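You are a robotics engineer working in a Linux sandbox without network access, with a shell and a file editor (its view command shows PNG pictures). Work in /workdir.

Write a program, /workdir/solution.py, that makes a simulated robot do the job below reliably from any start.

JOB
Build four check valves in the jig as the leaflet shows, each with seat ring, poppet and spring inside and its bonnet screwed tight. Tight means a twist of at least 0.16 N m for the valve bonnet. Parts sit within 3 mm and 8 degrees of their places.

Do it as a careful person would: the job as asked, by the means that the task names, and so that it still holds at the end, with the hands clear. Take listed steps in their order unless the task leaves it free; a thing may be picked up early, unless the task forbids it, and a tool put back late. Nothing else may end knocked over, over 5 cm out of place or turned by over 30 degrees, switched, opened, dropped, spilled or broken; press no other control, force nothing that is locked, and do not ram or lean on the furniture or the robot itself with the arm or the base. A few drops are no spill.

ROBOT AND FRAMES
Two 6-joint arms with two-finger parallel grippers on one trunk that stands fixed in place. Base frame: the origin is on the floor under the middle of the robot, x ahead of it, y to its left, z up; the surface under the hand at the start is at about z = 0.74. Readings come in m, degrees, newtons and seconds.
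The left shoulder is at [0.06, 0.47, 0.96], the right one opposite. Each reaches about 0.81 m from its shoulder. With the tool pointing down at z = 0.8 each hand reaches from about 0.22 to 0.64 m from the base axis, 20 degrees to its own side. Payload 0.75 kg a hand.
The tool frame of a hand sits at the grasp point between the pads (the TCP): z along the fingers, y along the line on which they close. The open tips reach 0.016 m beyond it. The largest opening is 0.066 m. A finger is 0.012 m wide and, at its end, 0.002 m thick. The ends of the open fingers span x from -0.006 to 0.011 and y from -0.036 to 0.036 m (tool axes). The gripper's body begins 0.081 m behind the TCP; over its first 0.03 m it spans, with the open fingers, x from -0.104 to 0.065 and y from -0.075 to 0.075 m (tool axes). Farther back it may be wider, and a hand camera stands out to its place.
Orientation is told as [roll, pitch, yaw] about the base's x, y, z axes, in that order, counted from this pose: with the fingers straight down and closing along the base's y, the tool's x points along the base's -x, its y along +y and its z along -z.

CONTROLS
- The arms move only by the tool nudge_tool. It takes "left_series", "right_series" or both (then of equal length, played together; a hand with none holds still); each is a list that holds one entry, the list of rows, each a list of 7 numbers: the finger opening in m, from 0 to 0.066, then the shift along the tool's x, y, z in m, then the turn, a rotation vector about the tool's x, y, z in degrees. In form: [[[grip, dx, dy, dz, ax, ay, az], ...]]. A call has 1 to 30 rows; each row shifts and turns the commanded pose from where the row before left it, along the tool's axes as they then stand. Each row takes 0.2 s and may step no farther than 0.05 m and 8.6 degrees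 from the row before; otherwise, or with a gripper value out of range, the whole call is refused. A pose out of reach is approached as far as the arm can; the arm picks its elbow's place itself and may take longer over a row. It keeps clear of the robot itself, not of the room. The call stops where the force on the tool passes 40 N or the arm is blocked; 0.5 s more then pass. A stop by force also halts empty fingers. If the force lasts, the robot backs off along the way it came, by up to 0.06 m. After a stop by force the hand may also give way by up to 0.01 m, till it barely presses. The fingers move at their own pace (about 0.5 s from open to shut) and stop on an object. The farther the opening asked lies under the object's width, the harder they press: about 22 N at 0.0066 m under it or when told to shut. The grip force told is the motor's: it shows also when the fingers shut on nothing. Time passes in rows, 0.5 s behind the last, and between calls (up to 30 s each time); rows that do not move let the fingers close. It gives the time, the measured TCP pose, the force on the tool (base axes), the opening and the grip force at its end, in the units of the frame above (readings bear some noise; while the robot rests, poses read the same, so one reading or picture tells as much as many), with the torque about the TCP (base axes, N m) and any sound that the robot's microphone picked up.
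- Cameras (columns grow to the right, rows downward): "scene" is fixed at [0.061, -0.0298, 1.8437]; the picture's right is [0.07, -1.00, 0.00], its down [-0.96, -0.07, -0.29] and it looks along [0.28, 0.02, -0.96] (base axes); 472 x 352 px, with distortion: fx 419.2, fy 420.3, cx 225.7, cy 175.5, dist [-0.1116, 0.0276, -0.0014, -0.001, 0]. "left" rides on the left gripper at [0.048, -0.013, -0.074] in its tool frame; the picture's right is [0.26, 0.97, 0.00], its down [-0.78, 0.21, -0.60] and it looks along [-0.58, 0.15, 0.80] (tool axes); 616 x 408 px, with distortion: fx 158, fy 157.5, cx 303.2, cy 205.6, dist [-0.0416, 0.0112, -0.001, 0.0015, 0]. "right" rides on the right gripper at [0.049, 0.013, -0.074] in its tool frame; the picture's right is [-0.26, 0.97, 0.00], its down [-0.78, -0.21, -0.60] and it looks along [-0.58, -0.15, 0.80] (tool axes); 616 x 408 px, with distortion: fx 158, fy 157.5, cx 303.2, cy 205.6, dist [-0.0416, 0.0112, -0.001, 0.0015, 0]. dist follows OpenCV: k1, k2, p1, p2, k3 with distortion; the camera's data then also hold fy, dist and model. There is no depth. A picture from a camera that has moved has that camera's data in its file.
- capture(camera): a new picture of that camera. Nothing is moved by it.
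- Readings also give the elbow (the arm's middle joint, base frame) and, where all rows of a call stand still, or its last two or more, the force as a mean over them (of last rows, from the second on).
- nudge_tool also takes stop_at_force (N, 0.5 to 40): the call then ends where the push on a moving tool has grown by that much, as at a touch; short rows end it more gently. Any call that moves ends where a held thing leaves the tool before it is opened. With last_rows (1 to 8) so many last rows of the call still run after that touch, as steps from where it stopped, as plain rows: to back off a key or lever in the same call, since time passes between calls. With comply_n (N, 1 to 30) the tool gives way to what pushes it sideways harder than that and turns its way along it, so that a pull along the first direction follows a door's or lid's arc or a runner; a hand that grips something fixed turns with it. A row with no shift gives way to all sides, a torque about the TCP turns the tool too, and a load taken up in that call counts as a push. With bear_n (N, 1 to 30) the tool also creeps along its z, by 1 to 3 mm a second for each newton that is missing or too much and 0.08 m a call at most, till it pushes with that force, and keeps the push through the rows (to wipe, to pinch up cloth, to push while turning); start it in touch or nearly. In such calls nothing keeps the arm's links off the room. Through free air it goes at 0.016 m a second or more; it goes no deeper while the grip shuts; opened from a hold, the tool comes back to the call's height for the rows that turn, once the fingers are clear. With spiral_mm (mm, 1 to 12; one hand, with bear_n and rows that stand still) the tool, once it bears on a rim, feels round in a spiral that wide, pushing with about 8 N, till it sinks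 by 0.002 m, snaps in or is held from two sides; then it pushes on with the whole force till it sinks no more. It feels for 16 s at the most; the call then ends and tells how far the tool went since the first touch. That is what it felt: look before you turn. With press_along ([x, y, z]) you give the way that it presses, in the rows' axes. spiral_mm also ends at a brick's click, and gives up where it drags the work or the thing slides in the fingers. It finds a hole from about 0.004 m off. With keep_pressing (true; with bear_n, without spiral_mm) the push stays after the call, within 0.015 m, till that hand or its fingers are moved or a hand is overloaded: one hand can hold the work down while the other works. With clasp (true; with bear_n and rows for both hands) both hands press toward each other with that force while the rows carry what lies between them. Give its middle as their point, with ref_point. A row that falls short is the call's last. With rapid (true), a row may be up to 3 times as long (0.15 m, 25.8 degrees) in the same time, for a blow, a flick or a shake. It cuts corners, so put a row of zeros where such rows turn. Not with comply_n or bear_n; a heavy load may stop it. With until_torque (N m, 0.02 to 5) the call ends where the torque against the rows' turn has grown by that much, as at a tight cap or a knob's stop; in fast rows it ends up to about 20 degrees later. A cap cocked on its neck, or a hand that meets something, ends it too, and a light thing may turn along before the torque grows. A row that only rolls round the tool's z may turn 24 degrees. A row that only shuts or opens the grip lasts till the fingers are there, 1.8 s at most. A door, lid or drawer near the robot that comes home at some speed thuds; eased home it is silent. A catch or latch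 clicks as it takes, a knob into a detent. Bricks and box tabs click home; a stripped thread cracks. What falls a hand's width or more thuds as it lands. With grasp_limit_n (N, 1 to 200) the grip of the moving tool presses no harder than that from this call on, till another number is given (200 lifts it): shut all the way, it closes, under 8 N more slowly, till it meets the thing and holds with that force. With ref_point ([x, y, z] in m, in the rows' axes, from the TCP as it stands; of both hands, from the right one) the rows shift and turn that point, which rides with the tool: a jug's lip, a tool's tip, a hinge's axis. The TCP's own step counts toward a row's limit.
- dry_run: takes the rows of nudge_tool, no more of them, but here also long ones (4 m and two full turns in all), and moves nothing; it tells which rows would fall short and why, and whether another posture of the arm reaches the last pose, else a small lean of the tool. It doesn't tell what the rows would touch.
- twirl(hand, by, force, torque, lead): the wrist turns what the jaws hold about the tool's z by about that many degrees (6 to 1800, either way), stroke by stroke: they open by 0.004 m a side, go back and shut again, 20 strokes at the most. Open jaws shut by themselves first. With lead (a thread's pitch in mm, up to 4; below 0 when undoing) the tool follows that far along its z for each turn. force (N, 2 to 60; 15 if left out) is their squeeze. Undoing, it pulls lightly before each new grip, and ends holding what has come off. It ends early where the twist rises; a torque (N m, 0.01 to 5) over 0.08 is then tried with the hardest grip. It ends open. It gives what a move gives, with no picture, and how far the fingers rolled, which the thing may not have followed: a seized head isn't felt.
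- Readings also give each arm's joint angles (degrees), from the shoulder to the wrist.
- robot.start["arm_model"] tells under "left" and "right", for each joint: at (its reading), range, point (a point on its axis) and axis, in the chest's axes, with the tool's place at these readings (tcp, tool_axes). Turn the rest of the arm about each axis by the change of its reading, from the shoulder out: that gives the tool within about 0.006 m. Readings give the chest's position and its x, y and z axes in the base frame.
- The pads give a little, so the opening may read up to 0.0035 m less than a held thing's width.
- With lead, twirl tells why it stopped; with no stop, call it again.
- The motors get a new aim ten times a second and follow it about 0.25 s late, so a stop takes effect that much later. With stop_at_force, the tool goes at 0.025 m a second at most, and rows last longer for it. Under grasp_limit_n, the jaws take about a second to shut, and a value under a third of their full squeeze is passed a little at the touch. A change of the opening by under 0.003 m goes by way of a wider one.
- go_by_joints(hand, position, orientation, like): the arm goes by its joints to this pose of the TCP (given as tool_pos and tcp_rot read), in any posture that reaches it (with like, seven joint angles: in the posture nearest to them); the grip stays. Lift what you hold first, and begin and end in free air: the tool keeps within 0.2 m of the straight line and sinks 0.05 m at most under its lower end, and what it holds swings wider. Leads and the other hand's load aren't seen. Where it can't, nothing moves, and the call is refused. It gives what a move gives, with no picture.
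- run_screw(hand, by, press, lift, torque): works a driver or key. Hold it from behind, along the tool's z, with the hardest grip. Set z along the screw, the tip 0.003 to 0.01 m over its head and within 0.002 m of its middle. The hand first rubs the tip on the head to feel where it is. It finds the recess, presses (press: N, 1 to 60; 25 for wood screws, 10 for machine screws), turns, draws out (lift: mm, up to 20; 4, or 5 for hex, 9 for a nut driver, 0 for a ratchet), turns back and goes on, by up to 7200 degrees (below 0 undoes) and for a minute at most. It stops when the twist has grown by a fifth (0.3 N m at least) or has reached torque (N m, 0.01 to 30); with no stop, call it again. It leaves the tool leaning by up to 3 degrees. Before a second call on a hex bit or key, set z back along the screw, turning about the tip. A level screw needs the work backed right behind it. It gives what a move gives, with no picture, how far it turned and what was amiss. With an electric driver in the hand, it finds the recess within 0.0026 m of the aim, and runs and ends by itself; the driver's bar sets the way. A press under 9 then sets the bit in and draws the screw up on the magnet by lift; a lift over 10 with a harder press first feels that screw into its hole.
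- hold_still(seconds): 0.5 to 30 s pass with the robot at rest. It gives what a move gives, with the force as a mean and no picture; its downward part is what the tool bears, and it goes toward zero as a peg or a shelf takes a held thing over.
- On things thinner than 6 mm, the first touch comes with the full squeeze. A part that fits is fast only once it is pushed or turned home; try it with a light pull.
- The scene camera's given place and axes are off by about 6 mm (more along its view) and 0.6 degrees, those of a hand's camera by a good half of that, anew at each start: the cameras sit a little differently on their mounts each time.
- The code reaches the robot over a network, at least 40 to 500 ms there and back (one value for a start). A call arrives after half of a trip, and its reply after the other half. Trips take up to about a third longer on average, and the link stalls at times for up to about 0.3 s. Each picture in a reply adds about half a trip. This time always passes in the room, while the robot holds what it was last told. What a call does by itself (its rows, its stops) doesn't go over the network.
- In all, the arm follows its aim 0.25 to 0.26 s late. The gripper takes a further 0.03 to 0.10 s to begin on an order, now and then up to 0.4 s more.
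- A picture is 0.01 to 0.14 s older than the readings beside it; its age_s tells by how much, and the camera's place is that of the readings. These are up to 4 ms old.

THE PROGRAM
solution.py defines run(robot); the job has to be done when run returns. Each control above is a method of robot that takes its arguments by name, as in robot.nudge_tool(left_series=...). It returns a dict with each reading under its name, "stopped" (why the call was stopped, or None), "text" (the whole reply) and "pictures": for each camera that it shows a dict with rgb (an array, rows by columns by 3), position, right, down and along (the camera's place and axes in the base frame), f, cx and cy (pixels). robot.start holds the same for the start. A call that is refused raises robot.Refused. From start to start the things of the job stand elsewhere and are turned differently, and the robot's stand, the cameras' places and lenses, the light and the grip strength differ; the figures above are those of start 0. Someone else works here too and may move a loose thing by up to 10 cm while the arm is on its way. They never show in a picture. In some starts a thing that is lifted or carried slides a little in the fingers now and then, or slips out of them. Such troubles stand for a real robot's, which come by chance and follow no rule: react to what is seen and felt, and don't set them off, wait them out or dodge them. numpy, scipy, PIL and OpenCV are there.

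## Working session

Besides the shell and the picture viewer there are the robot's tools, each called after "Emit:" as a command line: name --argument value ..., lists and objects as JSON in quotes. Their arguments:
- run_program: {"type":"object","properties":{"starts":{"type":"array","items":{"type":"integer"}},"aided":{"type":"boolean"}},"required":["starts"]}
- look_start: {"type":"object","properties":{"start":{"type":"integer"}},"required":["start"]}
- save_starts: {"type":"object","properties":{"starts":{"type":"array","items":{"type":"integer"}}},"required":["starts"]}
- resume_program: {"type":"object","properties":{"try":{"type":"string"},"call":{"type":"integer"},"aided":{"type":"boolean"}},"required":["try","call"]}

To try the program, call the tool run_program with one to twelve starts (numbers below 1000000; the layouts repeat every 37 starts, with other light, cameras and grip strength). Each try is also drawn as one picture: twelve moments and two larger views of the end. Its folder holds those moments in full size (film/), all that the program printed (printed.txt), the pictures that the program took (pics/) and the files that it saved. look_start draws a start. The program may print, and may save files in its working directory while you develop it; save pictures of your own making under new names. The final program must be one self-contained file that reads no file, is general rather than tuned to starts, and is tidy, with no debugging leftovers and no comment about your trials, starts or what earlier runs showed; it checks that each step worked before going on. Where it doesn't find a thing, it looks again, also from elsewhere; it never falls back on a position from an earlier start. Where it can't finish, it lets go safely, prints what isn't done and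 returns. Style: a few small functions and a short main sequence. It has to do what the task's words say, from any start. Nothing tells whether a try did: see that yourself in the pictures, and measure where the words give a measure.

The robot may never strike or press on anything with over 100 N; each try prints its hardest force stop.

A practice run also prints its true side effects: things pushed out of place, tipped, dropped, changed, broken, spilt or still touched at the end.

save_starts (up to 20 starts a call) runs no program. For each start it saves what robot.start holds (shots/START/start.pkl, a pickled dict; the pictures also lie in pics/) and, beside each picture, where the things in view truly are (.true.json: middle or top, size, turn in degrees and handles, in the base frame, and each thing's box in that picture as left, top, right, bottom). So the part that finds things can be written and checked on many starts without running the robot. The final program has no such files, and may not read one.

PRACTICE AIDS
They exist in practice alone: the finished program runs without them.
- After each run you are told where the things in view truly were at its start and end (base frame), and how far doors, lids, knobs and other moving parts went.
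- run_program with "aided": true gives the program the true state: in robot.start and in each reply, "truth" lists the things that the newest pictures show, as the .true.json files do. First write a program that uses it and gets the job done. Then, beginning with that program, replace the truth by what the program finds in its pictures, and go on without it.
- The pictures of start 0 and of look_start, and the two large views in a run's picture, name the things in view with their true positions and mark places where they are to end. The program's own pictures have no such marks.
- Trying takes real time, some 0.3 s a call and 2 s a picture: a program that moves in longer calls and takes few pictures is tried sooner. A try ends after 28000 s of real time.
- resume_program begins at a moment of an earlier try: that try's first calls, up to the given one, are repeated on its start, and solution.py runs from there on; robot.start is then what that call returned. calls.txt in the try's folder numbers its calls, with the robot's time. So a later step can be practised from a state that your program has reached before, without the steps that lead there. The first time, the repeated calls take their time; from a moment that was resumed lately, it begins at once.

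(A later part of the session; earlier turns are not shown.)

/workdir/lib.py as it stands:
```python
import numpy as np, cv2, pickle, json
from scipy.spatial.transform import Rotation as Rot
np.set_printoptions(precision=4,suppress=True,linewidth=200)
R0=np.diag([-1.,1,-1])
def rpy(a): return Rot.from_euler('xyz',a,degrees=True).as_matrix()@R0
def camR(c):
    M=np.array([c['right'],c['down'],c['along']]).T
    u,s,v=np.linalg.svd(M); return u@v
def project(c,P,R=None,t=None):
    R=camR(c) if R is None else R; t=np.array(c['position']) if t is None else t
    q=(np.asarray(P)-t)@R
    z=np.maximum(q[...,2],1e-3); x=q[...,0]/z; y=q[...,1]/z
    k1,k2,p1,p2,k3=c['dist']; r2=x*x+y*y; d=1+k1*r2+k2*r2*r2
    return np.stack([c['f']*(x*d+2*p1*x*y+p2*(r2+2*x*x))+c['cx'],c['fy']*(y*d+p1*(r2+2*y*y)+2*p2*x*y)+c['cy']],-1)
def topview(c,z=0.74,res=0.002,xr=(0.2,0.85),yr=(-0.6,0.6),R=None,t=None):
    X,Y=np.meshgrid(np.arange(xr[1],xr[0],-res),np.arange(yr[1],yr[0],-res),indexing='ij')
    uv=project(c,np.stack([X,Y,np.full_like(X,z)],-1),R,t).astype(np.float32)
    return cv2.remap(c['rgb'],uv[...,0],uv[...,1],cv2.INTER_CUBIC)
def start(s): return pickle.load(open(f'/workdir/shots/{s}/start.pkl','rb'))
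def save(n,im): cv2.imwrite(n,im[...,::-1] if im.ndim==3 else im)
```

```bash
cd /workdir; cat > base.py <<'E'
import numpy as np, pickle, time
from scipy.spatial.transform import Rotation as Rot
np.set_printoptions(precision=4,suppress=True,linewidth=200)
R0=np.diag([-1.,1,-1])
LOG=[]
SH={'left':np.array([0.06,0.47,0.96]),'right':np.array([0.06,-0.47,0.96])}
def rpy(a): return Rot.from_euler('xyz',a,degrees=True).as_matrix()@R0
def az(h,p): return np.degrees(np.arctan2(p[1]-SH[h][1],p[0]-SH[h][0]))
def reach(h,p,R):
    w=np.array(p)-0.2*R[:,2]-SH[h]; r=np.hypot(w[0],w[1]); d=np.linalg.norm(w)
    if d>0.6: return False
    q2=np.degrees(np.arctan2(r,w[2])-np.arccos((0.3059**2+d*d-0.09)/(2*0.3059*d)))-11.3
    return q2<64
def minlean(h,p,yaw):
    for l in range(0,60):
        if reach(h,p,rpy([0,-l,yaw])): return l
class B:
    def __init__(s,robot):
        s.r=robot; s.last=dict(robot.start); LOG.append(('start',{},robot.start))
        s.grip={h:s.last[h+'_gripper_width'] for h in SH}
        s.cmd={h:s.pose(h) for h in SH}
    def call(s,name,**k):
        r=getattr(s.r,name)(**k); LOG.append((name,k,r))
        s.last={**s.last,**r}
        return r
    def pose(s,h): return np.array(s.last[h+'_tool_pos']),rpy(s.last[h+'_tcp_rot'])
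    def move(s,h,p,a,frm=None,step=0.03,still=0,quiet=False,**k):
        p0,Ra=s.pose(h) if frm is None else frm
        Rb=rpy(a) if np.ndim(a)==1 else a; p=np.array(p,float)
        rv=Rot.from_matrix(Ra.T@Rb).as_rotvec()
        n=int(max(1,np.ceil(np.linalg.norm(p-p0)/step),np.ceil(np.degrees(np.linalg.norm(rv))/8)))
        rows=[];Rc=Ra
        for i in range(n):
            rows.append([s.grip[h],*(Rc.T@(p-p0)/n),*np.degrees(rv/n)]); Rc=Rc@Rot.from_rotvec(rv/n).as_matrix()
        rows+=[[s.grip[h],0,0,0,0,0,0]]*still
        r=s.call('nudge_tool',**{h+'_series':[[list(map(float,x)) for x in rows]]},**k)
        s.cmd[h]=(p,Rb)
        if not quiet: s.show(h,'move',p,Rb,r)
        return r
    def show(s,h,tag,p,Rb,r):
        q,Q=s.pose(h)
        print(tag,h,p,'err mm',((q-p)*1000).round(1),'deg',np.degrees(Rot.from_matrix(Q@Rb.T).as_rotvec()).round(1),'F',r[h+'_force'],'w',r[h+'_gripper_width'],r['stopped'],r['time_s'],[l for l in r['text'].split('\n') if not l.startswith(('left_','right_','chest','time','left joints','right joints'))] or '')
E
cat base.py > solution.py; cat >> solution.py <<'E'
def run(robot):
    b=B(robot)
    try:
        b.move('right',[0.30,-0.5,1.0],[0,0,0])
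        h='left'
        for p,a in [([0.35,0.15,0.9],[0,0,-45]),([0.5,0.0,0.85],[0,-25,-45])]:
            r=b.move(h,p,a)
            for i in range(3): b.show(h,'hold',*b.cmd[h],b.call('hold_still',seconds=1))
            for i in range(3): b.move(h,*b.cmd[h],frm=b.cmd[h])
            for d in ([0,0,0.001],[0.001,0,0],[0,0.001,0]):
                for sg in (1,1,1,1,-1,-1,-1,-1,5,-5):
                    b.move(h,b.cmd[h][0]+sg*np.array(d),b.cmd[h][1],frm=b.cmd[h])
        for h,sy in (('left',1),('right',-1)):
            for p,dy,dl in [([0.45,0.1,0.92],0,0),([0.45,0.0,0.92],0,0),([0.5,0.05,0.88],0,0),([0.53,0.08,0.83],0,0),([0.53,0.02,0.83],0,0),([0.53,0.02,0.83],25,0),([0.53,0.02,0.83],-25,0),([0.53,0.02,0.83],0,10),([0.55,0.0,0.80],0,0),([0.55,0.06,0.80],0,0),([0.58,0.05,0.88],0,0),([0.58,0.05,0.95],30,0),
                            ([0.42,0.05,0.83],0,0),([0.42,0.05,0.83],45,0),([0.42,0.05,0.83],-45,0),([0.42,0.05,0.83],90,0),([0.42,0.05,0.83],0,20),([0.42,0.05,0.83],0,0),([0.36,0.0,0.82],0,0),([0.4,0.1,0.82],0,0),([0.4,0.2,0.84],0,0),([0.4,0.25,0.92],0,0),([0.52,0.28,0.84],0,0),([0.55,0.3,0.95],0,0),([0.66,0.33,0.85],0,0)]:
                p=[p[0],p[1]*sy,p[2]]; yaw=az(h,p)+dy*sy
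                b.move(h,p,[0,-minlean(h,p,yaw)-dl,yaw],still=2,frm=b.cmd[h])
                b.call('capture',camera=h)
            b.move(h,[0.3,0.45*sy,1.0],[0,0,0],frm=b.cmd[h])
    finally:
        pickle.dump(LOG,open('log.pkl','wb'))
E
```

```text
(no output)
```

Emit:
run_program --starts '[0]' --aided true

```text
start 0: the program ran to its end; ended at 192 s after 177 calls; force stops 0; side effects: none; picture: runs/005_start0/film.png
truly, at the start (base frame, m): valve body middle [0.386, 0.234, 0.764], turned -102.0 degrees; valve body middle [0.511, 0.287, 0.764], turned 156.0 degrees; valve body middle [0.421, 0.019, 0.76], turned 100.0 degrees; valve body middle [0.524, 0.226, 0.764], turned 111.0 degrees; seat ring middle [0.562, -0.267, 0.748], turned 81.0 degrees; seat ring middle [0.688, -0.278, 0.744], turned 95.0 degrees; seat ring middle [0.403, 0.076, 0.744], turned 74.0 degrees; seat ring middle [0.68, -0.393, 0.744], turned -109.0 degrees; poppet middle [0.381, -0.145, 0.753], turned -110.0 degrees; poppet middle [0.396, -0.092, 0.753], turned 54.0 degrees; poppet middle [0.419, -0.033, 0.753], turned 46.0 degrees; poppet middle [0.348, -0.012, 0.753], turned 1.0 degrees; valve spring middle [0.321, -0.277, 0.75], turned -176.0 degrees; valve spring middle [0.606, 0.021, 0.75], turned 62.0 degrees; valve spring middle [0.697, -0.338, 0.75], turned -63.0 degrees; valve spring middle [0.439, -0.078, 0.75], turned 112.0 degrees
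truly, at the end (base frame, m): valve body middle [0.386, 0.234, 0.764], turned -102.0 degrees; valve body middle [0.511, 0.287, 0.764], turned 156.0 degrees; valve body middle [0.421, 0.019, 0.76], turned 100.0 degrees; valve body middle [0.524, 0.226, 0.764], turned 111.0 degrees; seat ring middle [0.562, -0.267, 0.748], turned 81.0 degrees; seat ring middle [0.688, -0.278, 0.744], turned 95.0 degrees; seat ring middle [0.403, 0.076, 0.744], turned 74.0 degrees; seat ring middle [0.68, -0.393, 0.744], turned -109.0 degrees; poppet middle [0.381, -0.145, 0.753], turned -110.0 degrees; poppet middle [0.396, -0.092, 0.753], turned 54.0 degrees; poppet middle [0.419, -0.033, 0.753], turned 46.0 degrees; poppet middle [0.348, -0.012, 0.753], turned 1.0 degrees; valve spring middle [0.321, -0.277, 0.75], turned -176.0 degrees; valve spring middle [0.606, 0.021, 0.75], turned 62.0 degrees; valve spring middle [0.697, -0.338, 0.75], turned -63.0 degrees; valve spring middle [0.439, -0.078, 0.75], turned 112.0 degrees
w 0.0659 None 142.0 
move right [ 0.53 -0.02  0.83] err mm [ 1.4 -1.3  1.9] deg [-0.1 -0.3  0.1] F [-20.7, -21.9, -0.5] w 0.0659 None 144.0 
move right [ 0.53 -0.02  0.83] err mm [-0.7  0.3  2.3] deg [-0.3 -0.2 -0. ] F [-23.1, -19.4, -0.5] w 0.0659 None 146.6 
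move right [ 0.53 -0.02  0.83] err mm [ -1.3  -4.6 -21.6] deg [-1.2  1.4  0.1] F [20.1, 18.6, -4.4] w 0.0659 None 148.6 
move right [ 0.55 -0.    0.8 ] err mm [ 1.3 -3.1  1.9] deg [ 0. -0. -0.] F [-21.7, -21.4, 2.4] w 0.0659 None 150.2 
move right [ 0.55 -0.06  0.8 ] err mm [-0.6 -1.9 -4.4] deg [-0.3  0.3 -0. ] F [-18.7, -15.8, -1.0] w 0.0659 None 151.8 
move right [ 0.58 -0.05  0.88] err mm [ -1.7  -2.6 -23.2] deg [-1.2  1.8  0.1] F [13.0, 9.9, -2.9] w 0.0659 None 153.7 
move right [ 0.58 -0.05  0.95] err mm [ -0.3  -3.7 -27.5] deg [-1.7  1.8 -0.1] F [-2.0, -2.8, -7.3] w 0.0659 None 155.7 
move right [ 0.42 -0.05  0.83] err mm [1.6 1.2 1.3] deg [ 0.3 -0.5 -0.3] F [4.7, 5.5, 1.6] w 0.0659 None 158.3 
move right [ 0.42 -0.05  0.83] err mm [-0.5 -1.  -0.8] deg [-0.3 -0.   0. ] F [-1.3, -1.1, 0.7] w 0.0659 None 160.7 
move right [ 0.42 -0.05  0.83] err mm [-0.4 -0.9 -0.8] deg [-0.2 -0.  -0.2] F [-0.7, -0.5, 1.0] w 0.0659 None 164.3 
move right [ 0.42 -0.05  0.83] err mm [ 0.3 -1.3  0.2] deg [-0.4 -0.2  0. ] F [-1.0, -1.6, 0.8] w 0.0659 None 168.8 
move right [ 0.42 -0.05  0.83] err mm [ -2.4  -2.2 -13.9] deg [-1.2  0.5  0.2] F [10.8, 14.5, -3.8] w 0.0659 None 172.4 
move right [ 0.42 -0.05  0.83] err mm [-0.5 -0.3  2.5] deg [-0.1 -0.3  0. ] F [-15.0, -17.5, 0.0] w 0.0659 None 174.2 
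move right [ 0.36 -0.    0.82] err mm [ 2.7 -2.4  1.5] deg [-0.2 -0.5 -0.2] F [-8.7, -16.4, 1.7] w 0.0659 None 176.1 
move right [ 0.4  -0.1   0.82] err mm [ -1.3  -1.4 -10.8] deg [-1.2  0.7  0.1] F [10.8, 12.9, -4.0] w 0.0659 None 178.0 
move right [ 0.4  -0.2   0.84] err mm [-1.9  0.2 -7.5] deg [-0.7  0.6  0.1] F [11.6, 10.0, -4.1] w 0.0659 None 180.0 
move right [ 0.4  -0.25  0.92] err mm [ 0.2  1.7 -5.8] deg [-0.2  0.6  0.1] F [11.4, 8.3, -2.4] w 0.0659 None 182.0 
move right [ 0.52 -0.28  0.84] err mm [-1.9  1.7  2.1] deg [0.3 0.  0.3] F [-15.2, -6.4, 0.9] w 0.0659 None 184.2 
move right [ 0.55 -0.3   0.95] err mm [ -2.7   1.1 -16.6] deg [-0.2  1.6  0.3] F [-4.6, -1.1, -7.1] w 0.0659 None 186.2 
move right [ 0.66 -0.33  0.85] err mm [-3.5  2.1  0.7] deg [0.5 0.2 0. ] F [-29.2, -5.9, -1.5] w 0.0659 None 188.6 
move right [ 0.3  -0.45  1.  ] err mm [4.2 1.  0.8] deg [ 0.6 -0.2  0.2] F [9.9, 2.4, 2.7] w 0.0659 None 192.2
```

```bash
cd /workdir; head -102 runs/005_start0/printed.txt | cut -c1-150 | sed 's/w 0.0659 None//; s/move left//'
```

```text
move right [ 0.3 -0.5  1. ] err mm [ 5.7  2.  -0.3] deg [0.6 0.1 0.1] F [10.9, -0.9, 2.1]  3.0 
 [0.35 0.15 0.9 ] err mm [-0.5 -0.4  3.7] deg [-0.4 -0.2  0.2] F [1.6, -3.8, 3.4]  4.8 
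hold left [0.35 0.15 0.9 ] err mm [-0.6  0.1  3. ] deg [-0.3 -0.1  0.1] F [2.1, -3.5, 2.7]  6.6 
hold left [0.35 0.15 0.9 ] err mm [-0.7  0.4  2.7] deg [-0.3 -0.1  0.1] F [0.8, -2.4, 2.9]  8.2 
hold left [0.35 0.15 0.9 ] err mm [-0.7  0.6  2.5] deg [-0.3 -0.1  0.1] F [0.5, -2.2, 2.1]  9.8 
 [0.35 0.15 0.9 ] err mm [-0.5  0.6  1.7] deg [-0.2 -0.1  0.1] F [0.2, -0.9, 2.5]  10.7 
 [0.35 0.15 0.9 ] err mm [-0.6  0.7  1.6] deg [-0.2 -0.1  0.1] F [0.8, -1.7, 2.5]  11.5 
 [0.35 0.15 0.9 ] err mm [-0.6  0.8  1.5] deg [-0.2 -0.1  0.1] F [0.7, -1.0, 2.1]  12.3 
 [0.35  0.15  0.901] err mm [-0.6  0.8  0.5] deg [-0.2 -0.1  0.1] F [-1.5, 1.1, 0.2]  13.1 
 [0.35  0.15  0.902] err mm [-0.8  1.1 -0.5] deg [-0.1 -0.   0.1] F [-6.1, 5.7, -2.1]  13.9 
 [0.35  0.15  0.903] err mm [-0.7  1.  -1.4] deg [-0.1 -0.   0.1] F [-7.2, 6.7, -0.9]  14.7 
 [0.35  0.15  0.904] err mm [-1.1  1.3 -1.8] deg [-0.1  0.1  0.1] F [-5.4, 4.6, -1.5]  15.6 
 [0.35  0.15  0.903] err mm [-1.2  1.3 -0.6] deg [-0.   0.1  0.1] F [-6.4, 6.8, -2.1]  16.4 
 [0.35  0.15  0.902] err mm [-1.1  1.2  0.5] deg [-0.1  0.1  0.1] F [-5.5, 5.0, -1.8]  17.2 
 [0.35  0.15  0.901] err mm [-1.   1.   1.7] deg [-0.1  0.1  0.1] F [-6.8, 6.9, -1.0]  18.1 
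 [0.35 0.15 0.9 ] err mm [-0.6  0.9  2.7] deg [-0.1  0.1  0.1] F [-6.1, 6.1, 1.5]  18.9 
 [0.35  0.15  0.905] err mm [-1.3  1.6 -2.2] deg [0.1 0.3 0.1] F [-5.3, 6.5, -3.3]  19.7 
 [0.35 0.15 0.9 ] err mm [0.  0.1 2.8] deg [-0.3 -0.1  0.1] F [-1.2, 0.4, 2.3]  20.5 
 [0.351 0.15  0.9  ] err mm [-0.7  0.2  2.8] deg [-0.3 -0.1  0.1] F [-3.0, 3.3, 2.7]  21.3 
 [0.352 0.15  0.9  ] err mm [-0.9  0.9  2.8] deg [-0.3 -0.1  0.1] F [-7.8, 4.9, 0.2]  22.1 
 [0.353 0.15  0.9  ] err mm [-1.3  0.8  2.9] deg [-0.3 -0.1  0.1] F [-7.8, 9.6, 0.1]  23.0 
 [0.354 0.15  0.9  ] err mm [-1.2  0.4  3.6] deg [-0.4 -0.3  0.1] F [-9.8, 8.2, -1.6]  23.8 
 [0.353 0.15  0.9  ] err mm [0.  0.2 3.3] deg [-0.4 -0.2  0.1] F [-5.4, 6.9, 0.0]  24.6 
 [0.352 0.15  0.9  ] err mm [1.1 0.2 3.2] deg [-0.4 -0.2  0.1] F [-2.3, 3.7, 1.1]  25.4 
 [0.351 0.15  0.9  ] err mm [2.  0.2 3.1] deg [-0.4 -0.2  0.1] F [1.2, -1.8, 2.6]  26.3 
 [0.35 0.15 0.9 ] err mm [2.6 0.  2.7] deg [-0.3 -0.1  0.1] F [1.0, -0.3, 1.1]  27.1 
 [0.355 0.15  0.9  ] err mm [-1.2  0.1  3.5] deg [-0.4 -0.2 -0. ] F [-10.1, 8.7, -2.1]  28.0 
 [0.35 0.15 0.9 ] err mm [2.3 0.2 2. ] deg [-0.2 -0.1  0.1] F [3.9, -3.4, 2.2]  28.8 
 [0.35  0.151 0.9  ] err mm [ 1.5 -1.4  1.8] deg [-0.2 -0.1  0.1] F [4.7, -3.2, 1.9]  29.7 
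 [0.35  0.152 0.9  ] err mm [ 0.  -0.8 -0.4] deg [-0.   0.1  0.1] F [5.5, -6.2, 1.9]  30.5 
 [0.35  0.153 0.9  ] err mm [-0.3 -0.9 -1.7] deg [0.1 0.2 0.1] F [5.4, -6.9, 2.1]  31.3 
 [0.35  0.154 0.9  ] err mm [-0.3 -1.8 -1.8] deg [0.1 0.2 0.1] F [3.4, -6.0, 0.6]  32.1 
 [0.35  0.153 0.9  ] err mm [-0.4 -0.6 -1.9] deg [0.1 0.2 0.1] F [2.2, -2.9, -0.7]  33.0 
 [0.35  0.152 0.9  ] err mm [-0.4  0.5 -1.9] deg [0.1 0.2 0.1] F [5.0, -5.1, 0.3]  33.9 
 [0.35  0.151 0.9  ] err mm [-0.5  1.5 -1.9] deg [0.1 0.2 0.1] F [2.1, -2.2, -0.2]  34.7 
 [0.35 0.15 0.9 ] err mm [-0.8  2.6 -1.7] deg [0.1 0.3 0.1] F [-5.3, 6.2, -3.1]  35.5 
 [0.35  0.155 0.9  ] err mm [-1.4 -0.6 -3.7] deg [0.3 0.4 0.1] F [7.1, -7.8, 0.3]  36.3 
 [0.35 0.15 0.9 ] err mm [-0.9  2.5 -1.9] deg [0.1 0.3 0.1] F [-4.9, 6.5, -3.0]  37.1 
 [0.5  0.   0.85] err mm [-3.4 -5.2  8.5] deg [-0.2  0.2 -0.3] F [-12.8, 14.3, 1.5]  39.4 
hold left [0.5  0.   0.85] err mm [-2.3 -6.1  8.3] deg [-0.3 -0.  -0.3] F [-12.0, 12.6, 0.2]  41.0 
hold left [0.5  0.   0.85] err mm [-2.  -6.2  8.4] deg [-0.3 -0.  -0.3] F [-11.2, 12.3, 0.8]  42.6 
hold left [0.5  0.   0.85] err mm [-1.4 -6.4  8.8] deg [-0.3 -0.1 -0.3] F [-10.0, 10.6, 1.4]  44.2 
 [0.5  0.   0.85] err mm [-1.3 -6.4  8.8] deg [-0.3 -0.1 -0.3] F [-9.0, 10.2, 2.2]  45.0 
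 [0.5  0.   0.85] err mm [-1.2 -6.4  8.8] deg [-0.3 -0.1 -0.3] F [-8.7, 9.8, 1.0]  45.9 
 [0.5  0.   0.85] err mm [-1.1 -6.4  8.8] deg [-0.3 -0.1 -0.3] F [-9.0, 9.8, 0.9]  46.7 
 [0.5   0.    0.851] err mm [-1.1 -6.4  7.7] deg [-0.3 -0.1 -0.3] F [-3.4, 3.1, 1.7]  47.5 
 [0.5   0.    0.852] err mm [-0.6 -5.9  6.5] deg [-0.3 -0.1 -0.2] F [0.1, -1.2, 2.0]  48.3 
 [0.5   0.    0.853] err mm [-0.2 -5.1  5.1] deg [-0.3 -0.1 -0.2] F [-1.5, 0.5, 1.8]  49.1 
 [0.5   0.    0.854] err mm [-0.2 -5.1  4. ] deg [-0.3 -0.1 -0.2] F [-4.6, 4.1, 1.1]  49.9 
 [0.5   0.    0.853] err mm [-0.1 -5.   5. ] deg [-0.3 -0.1 -0.2] F [-1.1, 1.1, 2.4]  50.7 
 [0.5   0.    0.852] err mm [-0.1 -4.9  5.8] deg [-0.3 -0.1 -0.2] F [-1.1, 0.4, 2.2]  51.6 
 [0.5   0.    0.851] err mm [-0.7 -4.4  4.2] deg [-0.2 -0.1 -0.2] F [4.9, -6.4, 2.7]  52.4 
 [0.5  0.   0.85] err mm [-0.6 -4.3  5. ] deg [-0.2 -0.1 -0.2] F [3.3, -4.5, 2.0]  53.4 
 [0.5   0.    0.855] err mm [-1.  -3.6 -0.3] deg [ 0.   0.1 -0.2] F [-10.0, 9.5, -1.0]  54.2 
 [0.5  0.   0.85] err mm [-0.7 -3.8  4.9] deg [-0.1  0.1 -0.2] F [-4.3, 4.1, 2.4]  55.0 
 [0.501 0.    0.85 ] err mm [-0.8 -3.4  5.1] deg [-0.1 -0.  -0.2] F [-7.9, 8.4, 1.2]  55.8 
 [0.502 0.    0.85 ] err mm [-0.6 -3.8  6.3] deg [-0.2 -0.2 -0.3] F [-14.8, 15.0, 0.3]  56.7 
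 [0.503 0.    0.85 ] err mm [-0.4 -4.3  7.2] deg [-0.3 -0.3 -0.3] F [-16.1, 16.2, 0.3]  57.5 
 [0.504 0.    0.85 ] err mm [-0.4 -4.2  7.2] deg [-0.3 -0.3 -0.3] F [-15.0, 16.2, 0.4]  58.3 
 [0.503 0.    0.85 ] err mm [ 0.6 -4.2  7.1] deg [-0.3 -0.2 -0.3] F [-8.3, 7.4, 1.4]  59.1 
 [0.502 0.    0.85 ] err mm [ 1.5 -3.7  6. ] deg [-0.3 -0.2 -0.3] F [4.9, -5.0, 3.0]  60.0 
 [0.501 0.    0.85 ] err mm [ 1.3 -2.5  1.9] deg [ 0.   0.  -0.3] F [6.5, -6.5, 2.4]  60.8 
 [0.5  0.   0.85] err mm [ 2.2 -2.5  1.8] deg [-0.1  0.1 -0.2] F [2.7, -2.7, 1.8]  61.6 
 [0.505 0.    0.85 ] err mm [-1.1 -4.1  6.5] deg [-0.3 -0.3 -0.3] F [-14.1, 15.0, 0.0]  62.4 
 [0.5  0.   0.85] err mm [ 2.5 -2.6  3. ] deg [-0.1  0.1 -0.3] F [7.2, -7.0, 2.6]  63.2 
 [0.5   0.001 0.85 ] err mm [ 2.  -3.1  1.5] deg [ 0.1  0.1 -0.3] F [7.3, -7.0, 1.7]  64.1 
 [0.5   0.002 0.85 ] err mm [ 0.9 -2.7 -1.8] deg [ 0.3  0.3 -0.3] F [8.7, -8.7, 0.8]  64.9 
 [0.5   0.003 0.85 ] err mm [ 0.1 -3.  -4.6] deg [ 0.4  0.4 -0.3] F [9.8, -10.6, 0.8]  65.7 
 [0.5   0.004 0.85 ] err mm [ 0.  -4.  -4.8] deg [ 0.4  0.4 -0.3] F [9.9, -10.0, 0.8]  66.6 
 [0.5   0.003 0.85 ] err mm [ 0.  -3.  -4.8] deg [ 0.4  0.4 -0.3] F [4.4, -4.9, -0.6]  67.4 
 [0.5   0.002 0.85 ] err mm [-0.1 -1.9 -4.9] deg [ 0.4  0.4 -0.3] F [-5.7, 6.5, -1.9]  68.2 
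 [0.5   0.001 0.85 ] err mm [ 0.2 -1.  -3.8] deg [ 0.3  0.4 -0.2] F [-9.2, 10.4, -1.6]  69.0 
 [0.5  0.   0.85] err mm [ 1.2 -1.9 -0.4] deg [ 0.1  0.2 -0.2] F [-8.8, 10.9, -1.2]  69.9 
 [0.5   0.005 0.85 ] err mm [-0.8 -5.  -5.3] deg [ 0.4  0.5 -0.2] F [10.4, -11.3, 0.2]  70.7 
 [0.5  0.   0.85] err mm [ 0.3 -2.4 -1.1] deg [ 0.1  0.2 -0.1] F [-9.9, 12.1, -1.6]  71.5 
 [0.45 0.1  0.92] err mm [ -0.3  -0.6 -13.1] deg [ 0.8  0.8 -0.1] F [15.3, -15.3, -0.9]  73.5 
 [0.45 0.   0.92] err mm [ 3.4 -3.  10.6] deg [-0.8 -0.7  0. ] F [1.1, -0.6, 3.1]  75.5 
 [0.5  0.05 0.88] err mm [ 1.5 -7.3  7.2] deg [-0.7 -0.7 -0.3] F [3.4, -3.4, 3.5]  77.4 
 [0.53 0.08 0.83] err mm [ 0.4 -8.   9.9] deg [-0.7 -0.7 -0.3] F [2.5, -2.1, 3.6]  79.2 
 [0.53 0.02 0.83] err mm [ 2.6 -3.3  4.4] deg [-0.1  0.1 -0. ] F [-16.3, 15.4, 1.5]  80.7 
 [0.53 0.02 0.83] err mm [ 3.8 -4.7  8.4] deg [-0.7 -0.6 -0.3] F [0.4, -0.6, 3.1]  82.7 
 [0.53 0.02 0.83] err mm [ 0.  -4.2 -2.4] deg [-0.2 -0.2  0.1] F [4.4, -4.7, -0.4]  85.3 
 [0.53 0.02 0.83] err mm [ -3.2   2.2 -23.7] deg [ 1.6  1.8 -0.2] F [1.7, -1.0, -6.0]  87.3 
 [0.55 0.   0.8 ] err mm [ 1.4 -1.9  5.8] deg [-0.3 -0.2 -0.1] F [-14.6, 13.3, 2.8]  88.9 
 [0.55 0.06 0.8 ] err mm [-2.8 -4.4 -4.5] deg [ 0.1  0.2 -0.5] F [-6.7, 6.5, -1.0]  90.5 
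 [0.58 0.05 0.88] err mm [ -1.5  -4.8 -14.8] deg [ 0.5  1.2 -0.3] F [17.1, -15.1, -2.7]  92.3 
 [0.58 0.05 0.95] err mm [  1.2  -1.9 -18.1] deg [ 1.   1.4 -0.1] F [-0.3, 2.4, -5.3]  94.3 
 [0.42 0.05 0.83] err mm [ 6.  -4.   9.9] deg [-0.7 -1.   0.1] F [1.2, -1.2, 2.2]  96.9 
 [0.42 0.05 0.83] err mm [ 2.9 -2.9  6. ] deg [-0.3 -0.5 -0.2] F [-11.9, 14.3, 0.8]  99.3 
 [0.42 0.05 0.83] err mm [ 1.9 -2.6  4.8] deg [-0.1 -0.3  0.3] F [-9.0, 11.6, 1.0]  102.9 
 [0.42 0.05 0.83] err mm [ 1.8 -3.4  4.4] deg [-0.3 -0.4 -0.5] F [-5.2, 5.9, 1.6]  107.5 
 [0.42 0.05 0.83] err mm [ -2.4  -1.6 -13.3] deg [ 1.1  0.7 -0.2] F [9.3, -13.0, -5.2]  111.1 
 [0.42 0.05 0.83] err mm [ 0.  -4.   5.8] deg [-0.4 -0.5 -0.5] F [-12.5, 15.1, -0.4]  112.9 
 [0.36 0.   0.82] err mm [ 0.1 -0.7  7.2] deg [-0.3 -0.7 -0. ] F [-9.4, 16.1, 1.0]  114.7 
 [0.4  0.1  0.82] err mm [ -2.   -3.3 -10.7] deg [ 1.   0.7 -0.2] F [11.3, -13.1, -4.4]  116.7 
 [0.4  0.2  0.84] err mm [-1.2 -2.8 -9.6] deg [ 0.3  0.7 -0.4] F [10.8, -8.4, -4.1]  118.7 
 [0.4  0.25 0.92] err mm [-0.3 -3.5 -7. ] deg [-0.   0.4 -0.2] F [9.4, -6.5, -2.7]  120.6 
 [0.52 0.28 0.84] err mm [-2.3 -4.3  5.3] deg [-0.7 -0.2 -0.3] F [-13.2, 4.7, 1.1]  122.8 
 [0.55 0.3  0.95] err mm [ -2.   -2.2 -15.2] deg [-0.3  1.8 -0.4] F [-1.5, 0.2, -6.1]  124.8 
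 [0.66 0.33 0.85] err mm [ 0.7 -9.4  1. ] deg [-0.9 -0.2 -0.4] F [11.3, -3.2, 2.7]  127.2 
 [0.3  0.45 1.  ] err mm [ 4.2 -5.4 -0.3] deg [-1.  -0.3 -0.3] F [9.1, -1.7, 1.5]  130.8 
move right [ 0.45 -0.1   0.92] err mm [ 1.4 -1.4  2.2] deg [ 0.1 -0.  -0.4] F [-15.8, -16.0, -3.9]  134.8 
```

```bash
cd /workdir; python3 - <<'E'
from lib import *
L=pickle.load(open('runs/005_start0/log.pkl','rb'))
P=[r['pictures'][k['camera']] for n,k,r in L if n=='capture']
print(len(P))
ims=[]
for i in [3,4,5,8,9,10,29,33,34]:
    im=P[i]['rgb'].copy(); cv2.putText(im,str(i),(5,25),0,0.8,(255,0,0),2); ims.append(im)
save('v/a.png',np.vstack([np.hstack(ims[i:i+3]) for i in range(0,9,3)]))
E
```

```text
50
```

View /workdir/v/a.png

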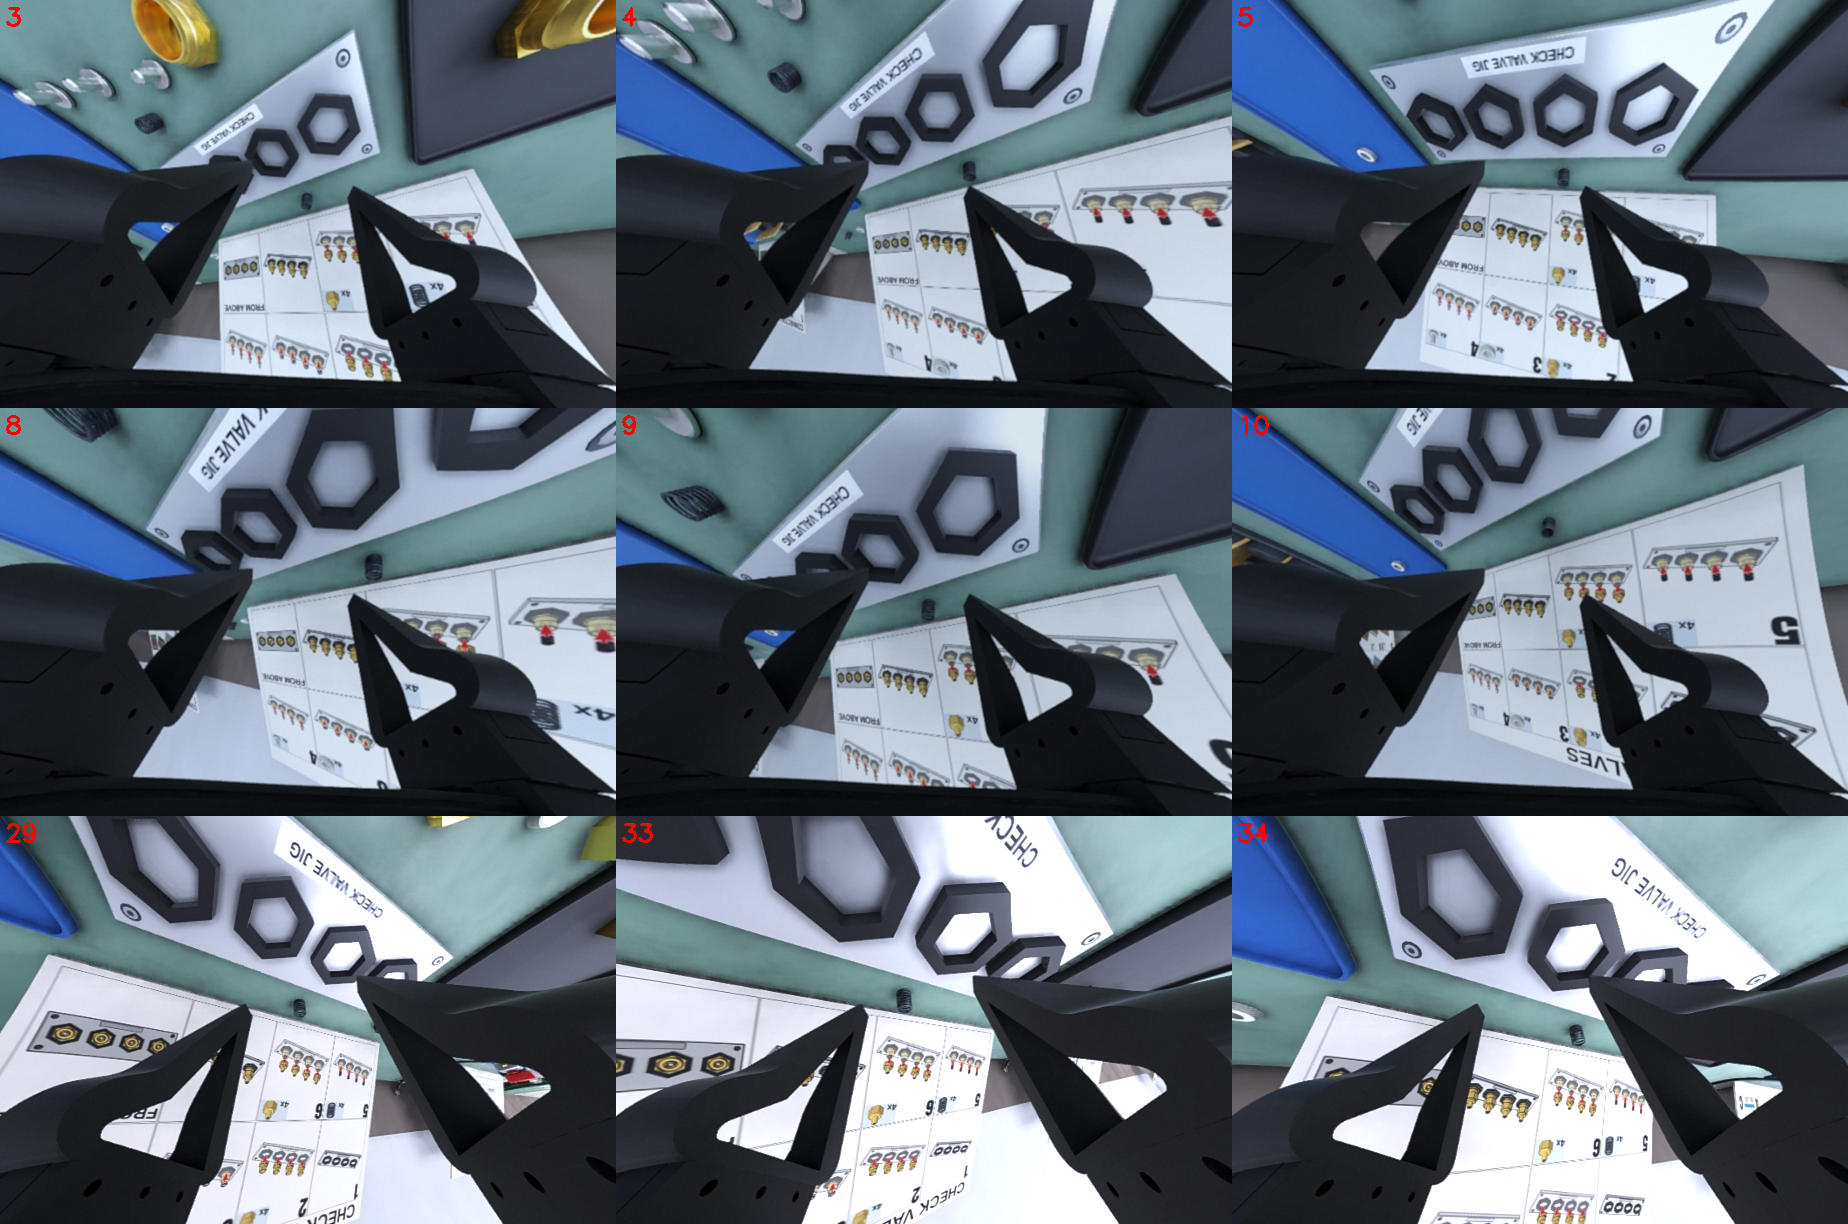

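```bash
cd /workdir; python3 - <<'E'
from lib import *
L=pickle.load(open('runs/005_start0/log.pkl','rb'))
P=[r['pictures'][k['camera']] for n,k,r in L if n=='capture']
a=start(11)['pictures']['scene']['rgb'][5:200,55:250]
b=start(2)['pictures']['scene']['rgb'][30:190,90:290]
c=P[11]['rgb'][::-1,::-1]; d=P[36]['rgb'][::-1,::-1]
f=lambda im,w,h: cv2.resize(im,(w,h),interpolation=cv2.INTER_CUBIC)
save('v/a.png',np.vstack([np.hstack([f(a,900,800),f(b,900,800)]),np.hstack([f(c,900,600),f(d,900,600)])]))
E
```

```text
(no output)
```

View /workdir/v/a.png

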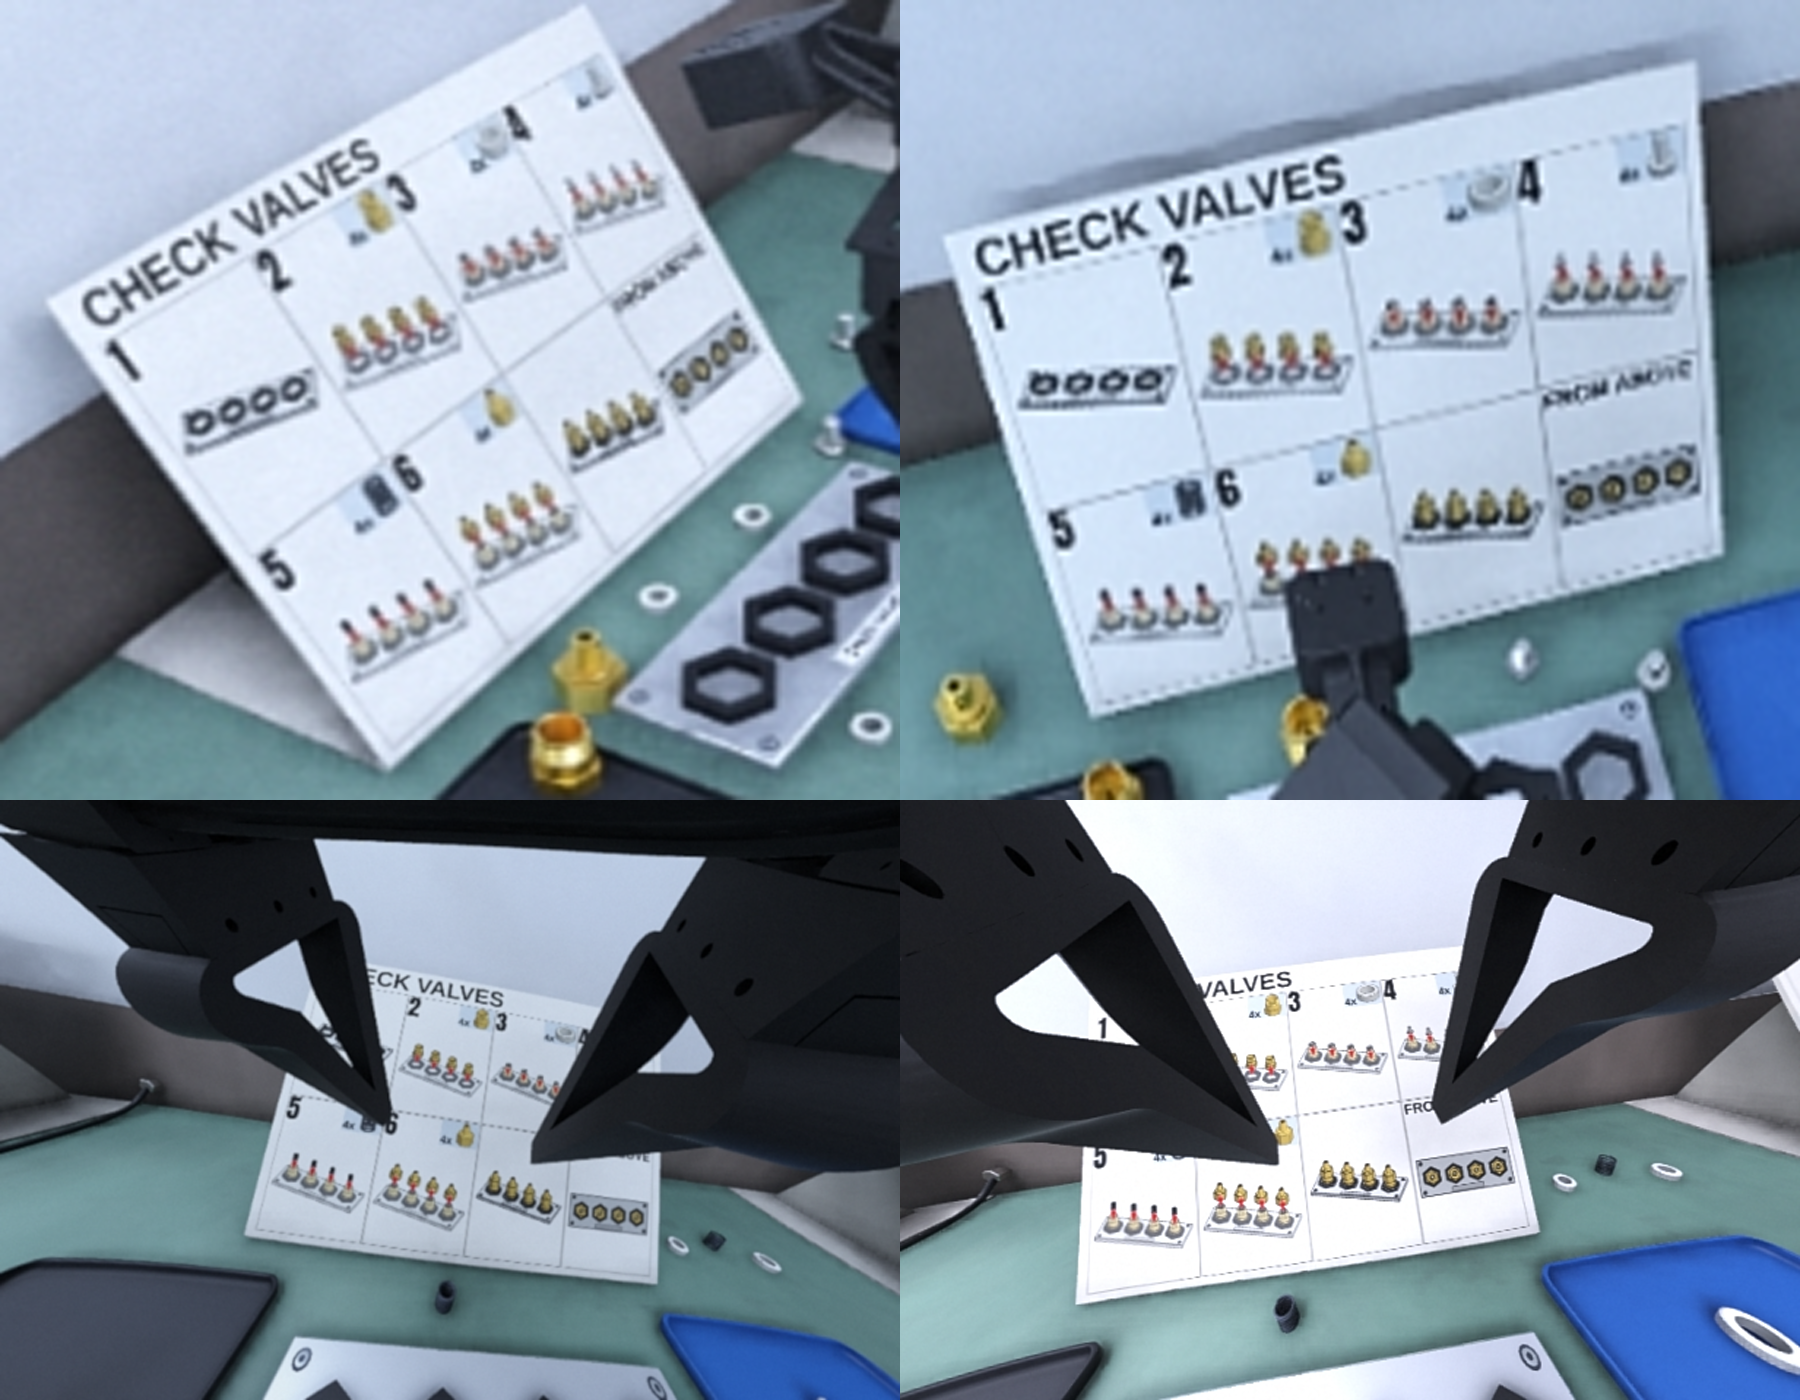

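```bash
cd /workdir; python3 - <<'E'
from lib import *
L=pickle.load(open('runs/005_start0/log.pkl','rb'))
P=[r['pictures'][k['camera']] for n,k,r in L if n=='capture']
ims=[]
for i in [12,13,15,16,19,20,22,37,39,41,43,44,45,47,49]:
    im=P[i]['rgb'][:260].copy(); cv2.putText(im,str(i),(5,25),0,0.8,(255,0,0),2); ims.append(im)
save('v/a.png',np.vstack([np.hstack(ims[i:i+3]) for i in range(0,15,3)]))
E
```

```text
(no output)
```

View /workdir/v/a.png

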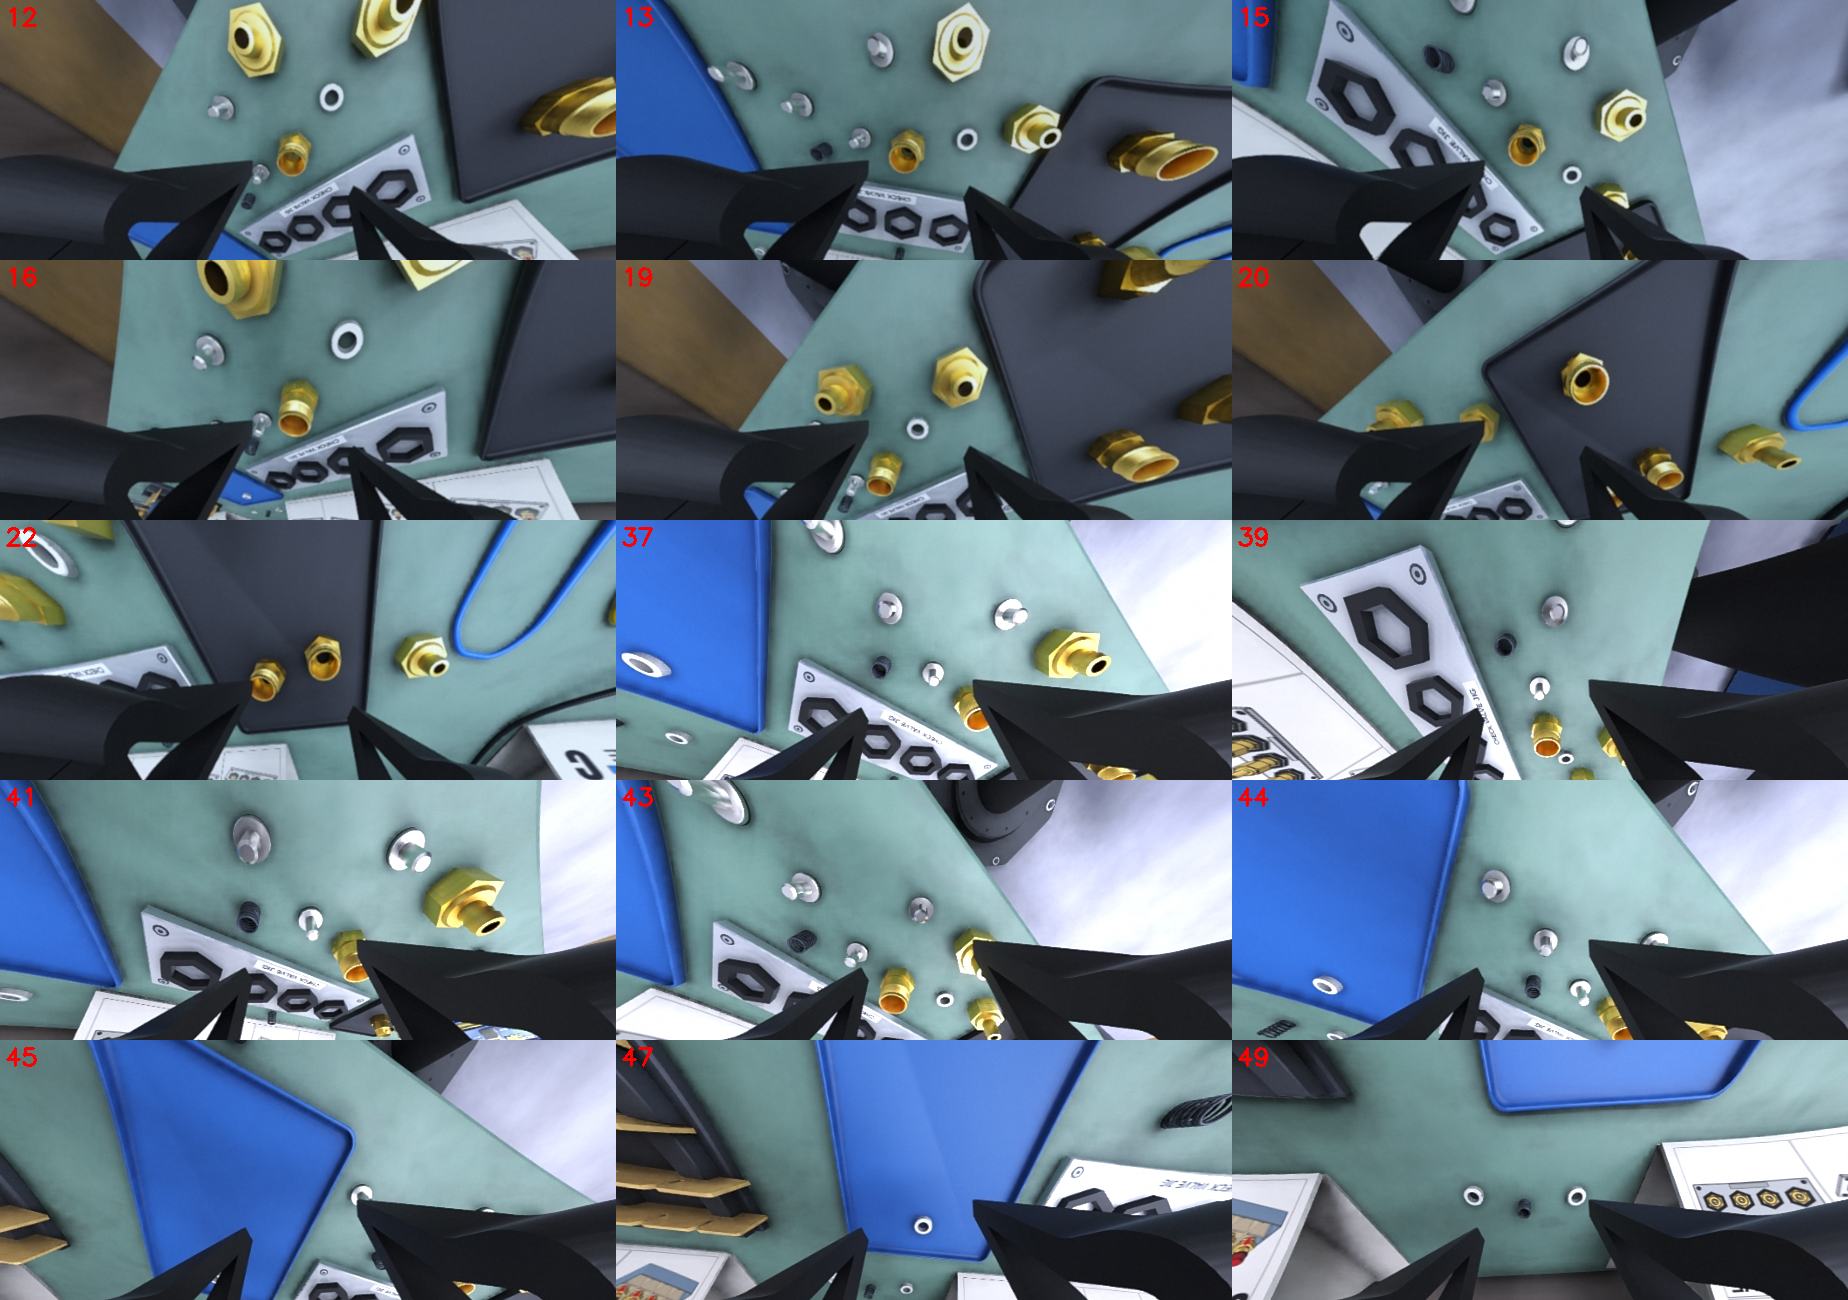

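```bash
cd /workdir; python3 - <<'E'
from lib import *
out=[]
for h in ['left','right']:
    S=np.array([start(s)['pictures'][h]['rgb'] for s in range(37)]).astype(float)
    dark=(S.max(-1)<60).mean(0)
    out.append(cv2.resize((dark*255).astype(np.uint8),None,fx=1.5,fy=1.5))
    x0=230
    crops=[cv2.resize(start(s)['pictures'][h]['rgb'][140:240,220:400],None,fx=2.5,fy=2.5,interpolation=cv2.INTER_CUBIC) for s in range(4)]
    for c in crops:
        for x in range(0,450,50): cv2.line(c,(x,0),(x,250),(255,0,0),1)
        for y in range(0,250,50): cv2.line(c,(0,y),(450,y),(255,0,0),1)
    out.append(np.hstack(crops))
top=np.hstack([out[0],out[2]])[:,:1800]
save('v/a.png',np.vstack([np.repeat(top[...,None],3,2),out[1],out[3]]))
E
```

```text
(no output)
```

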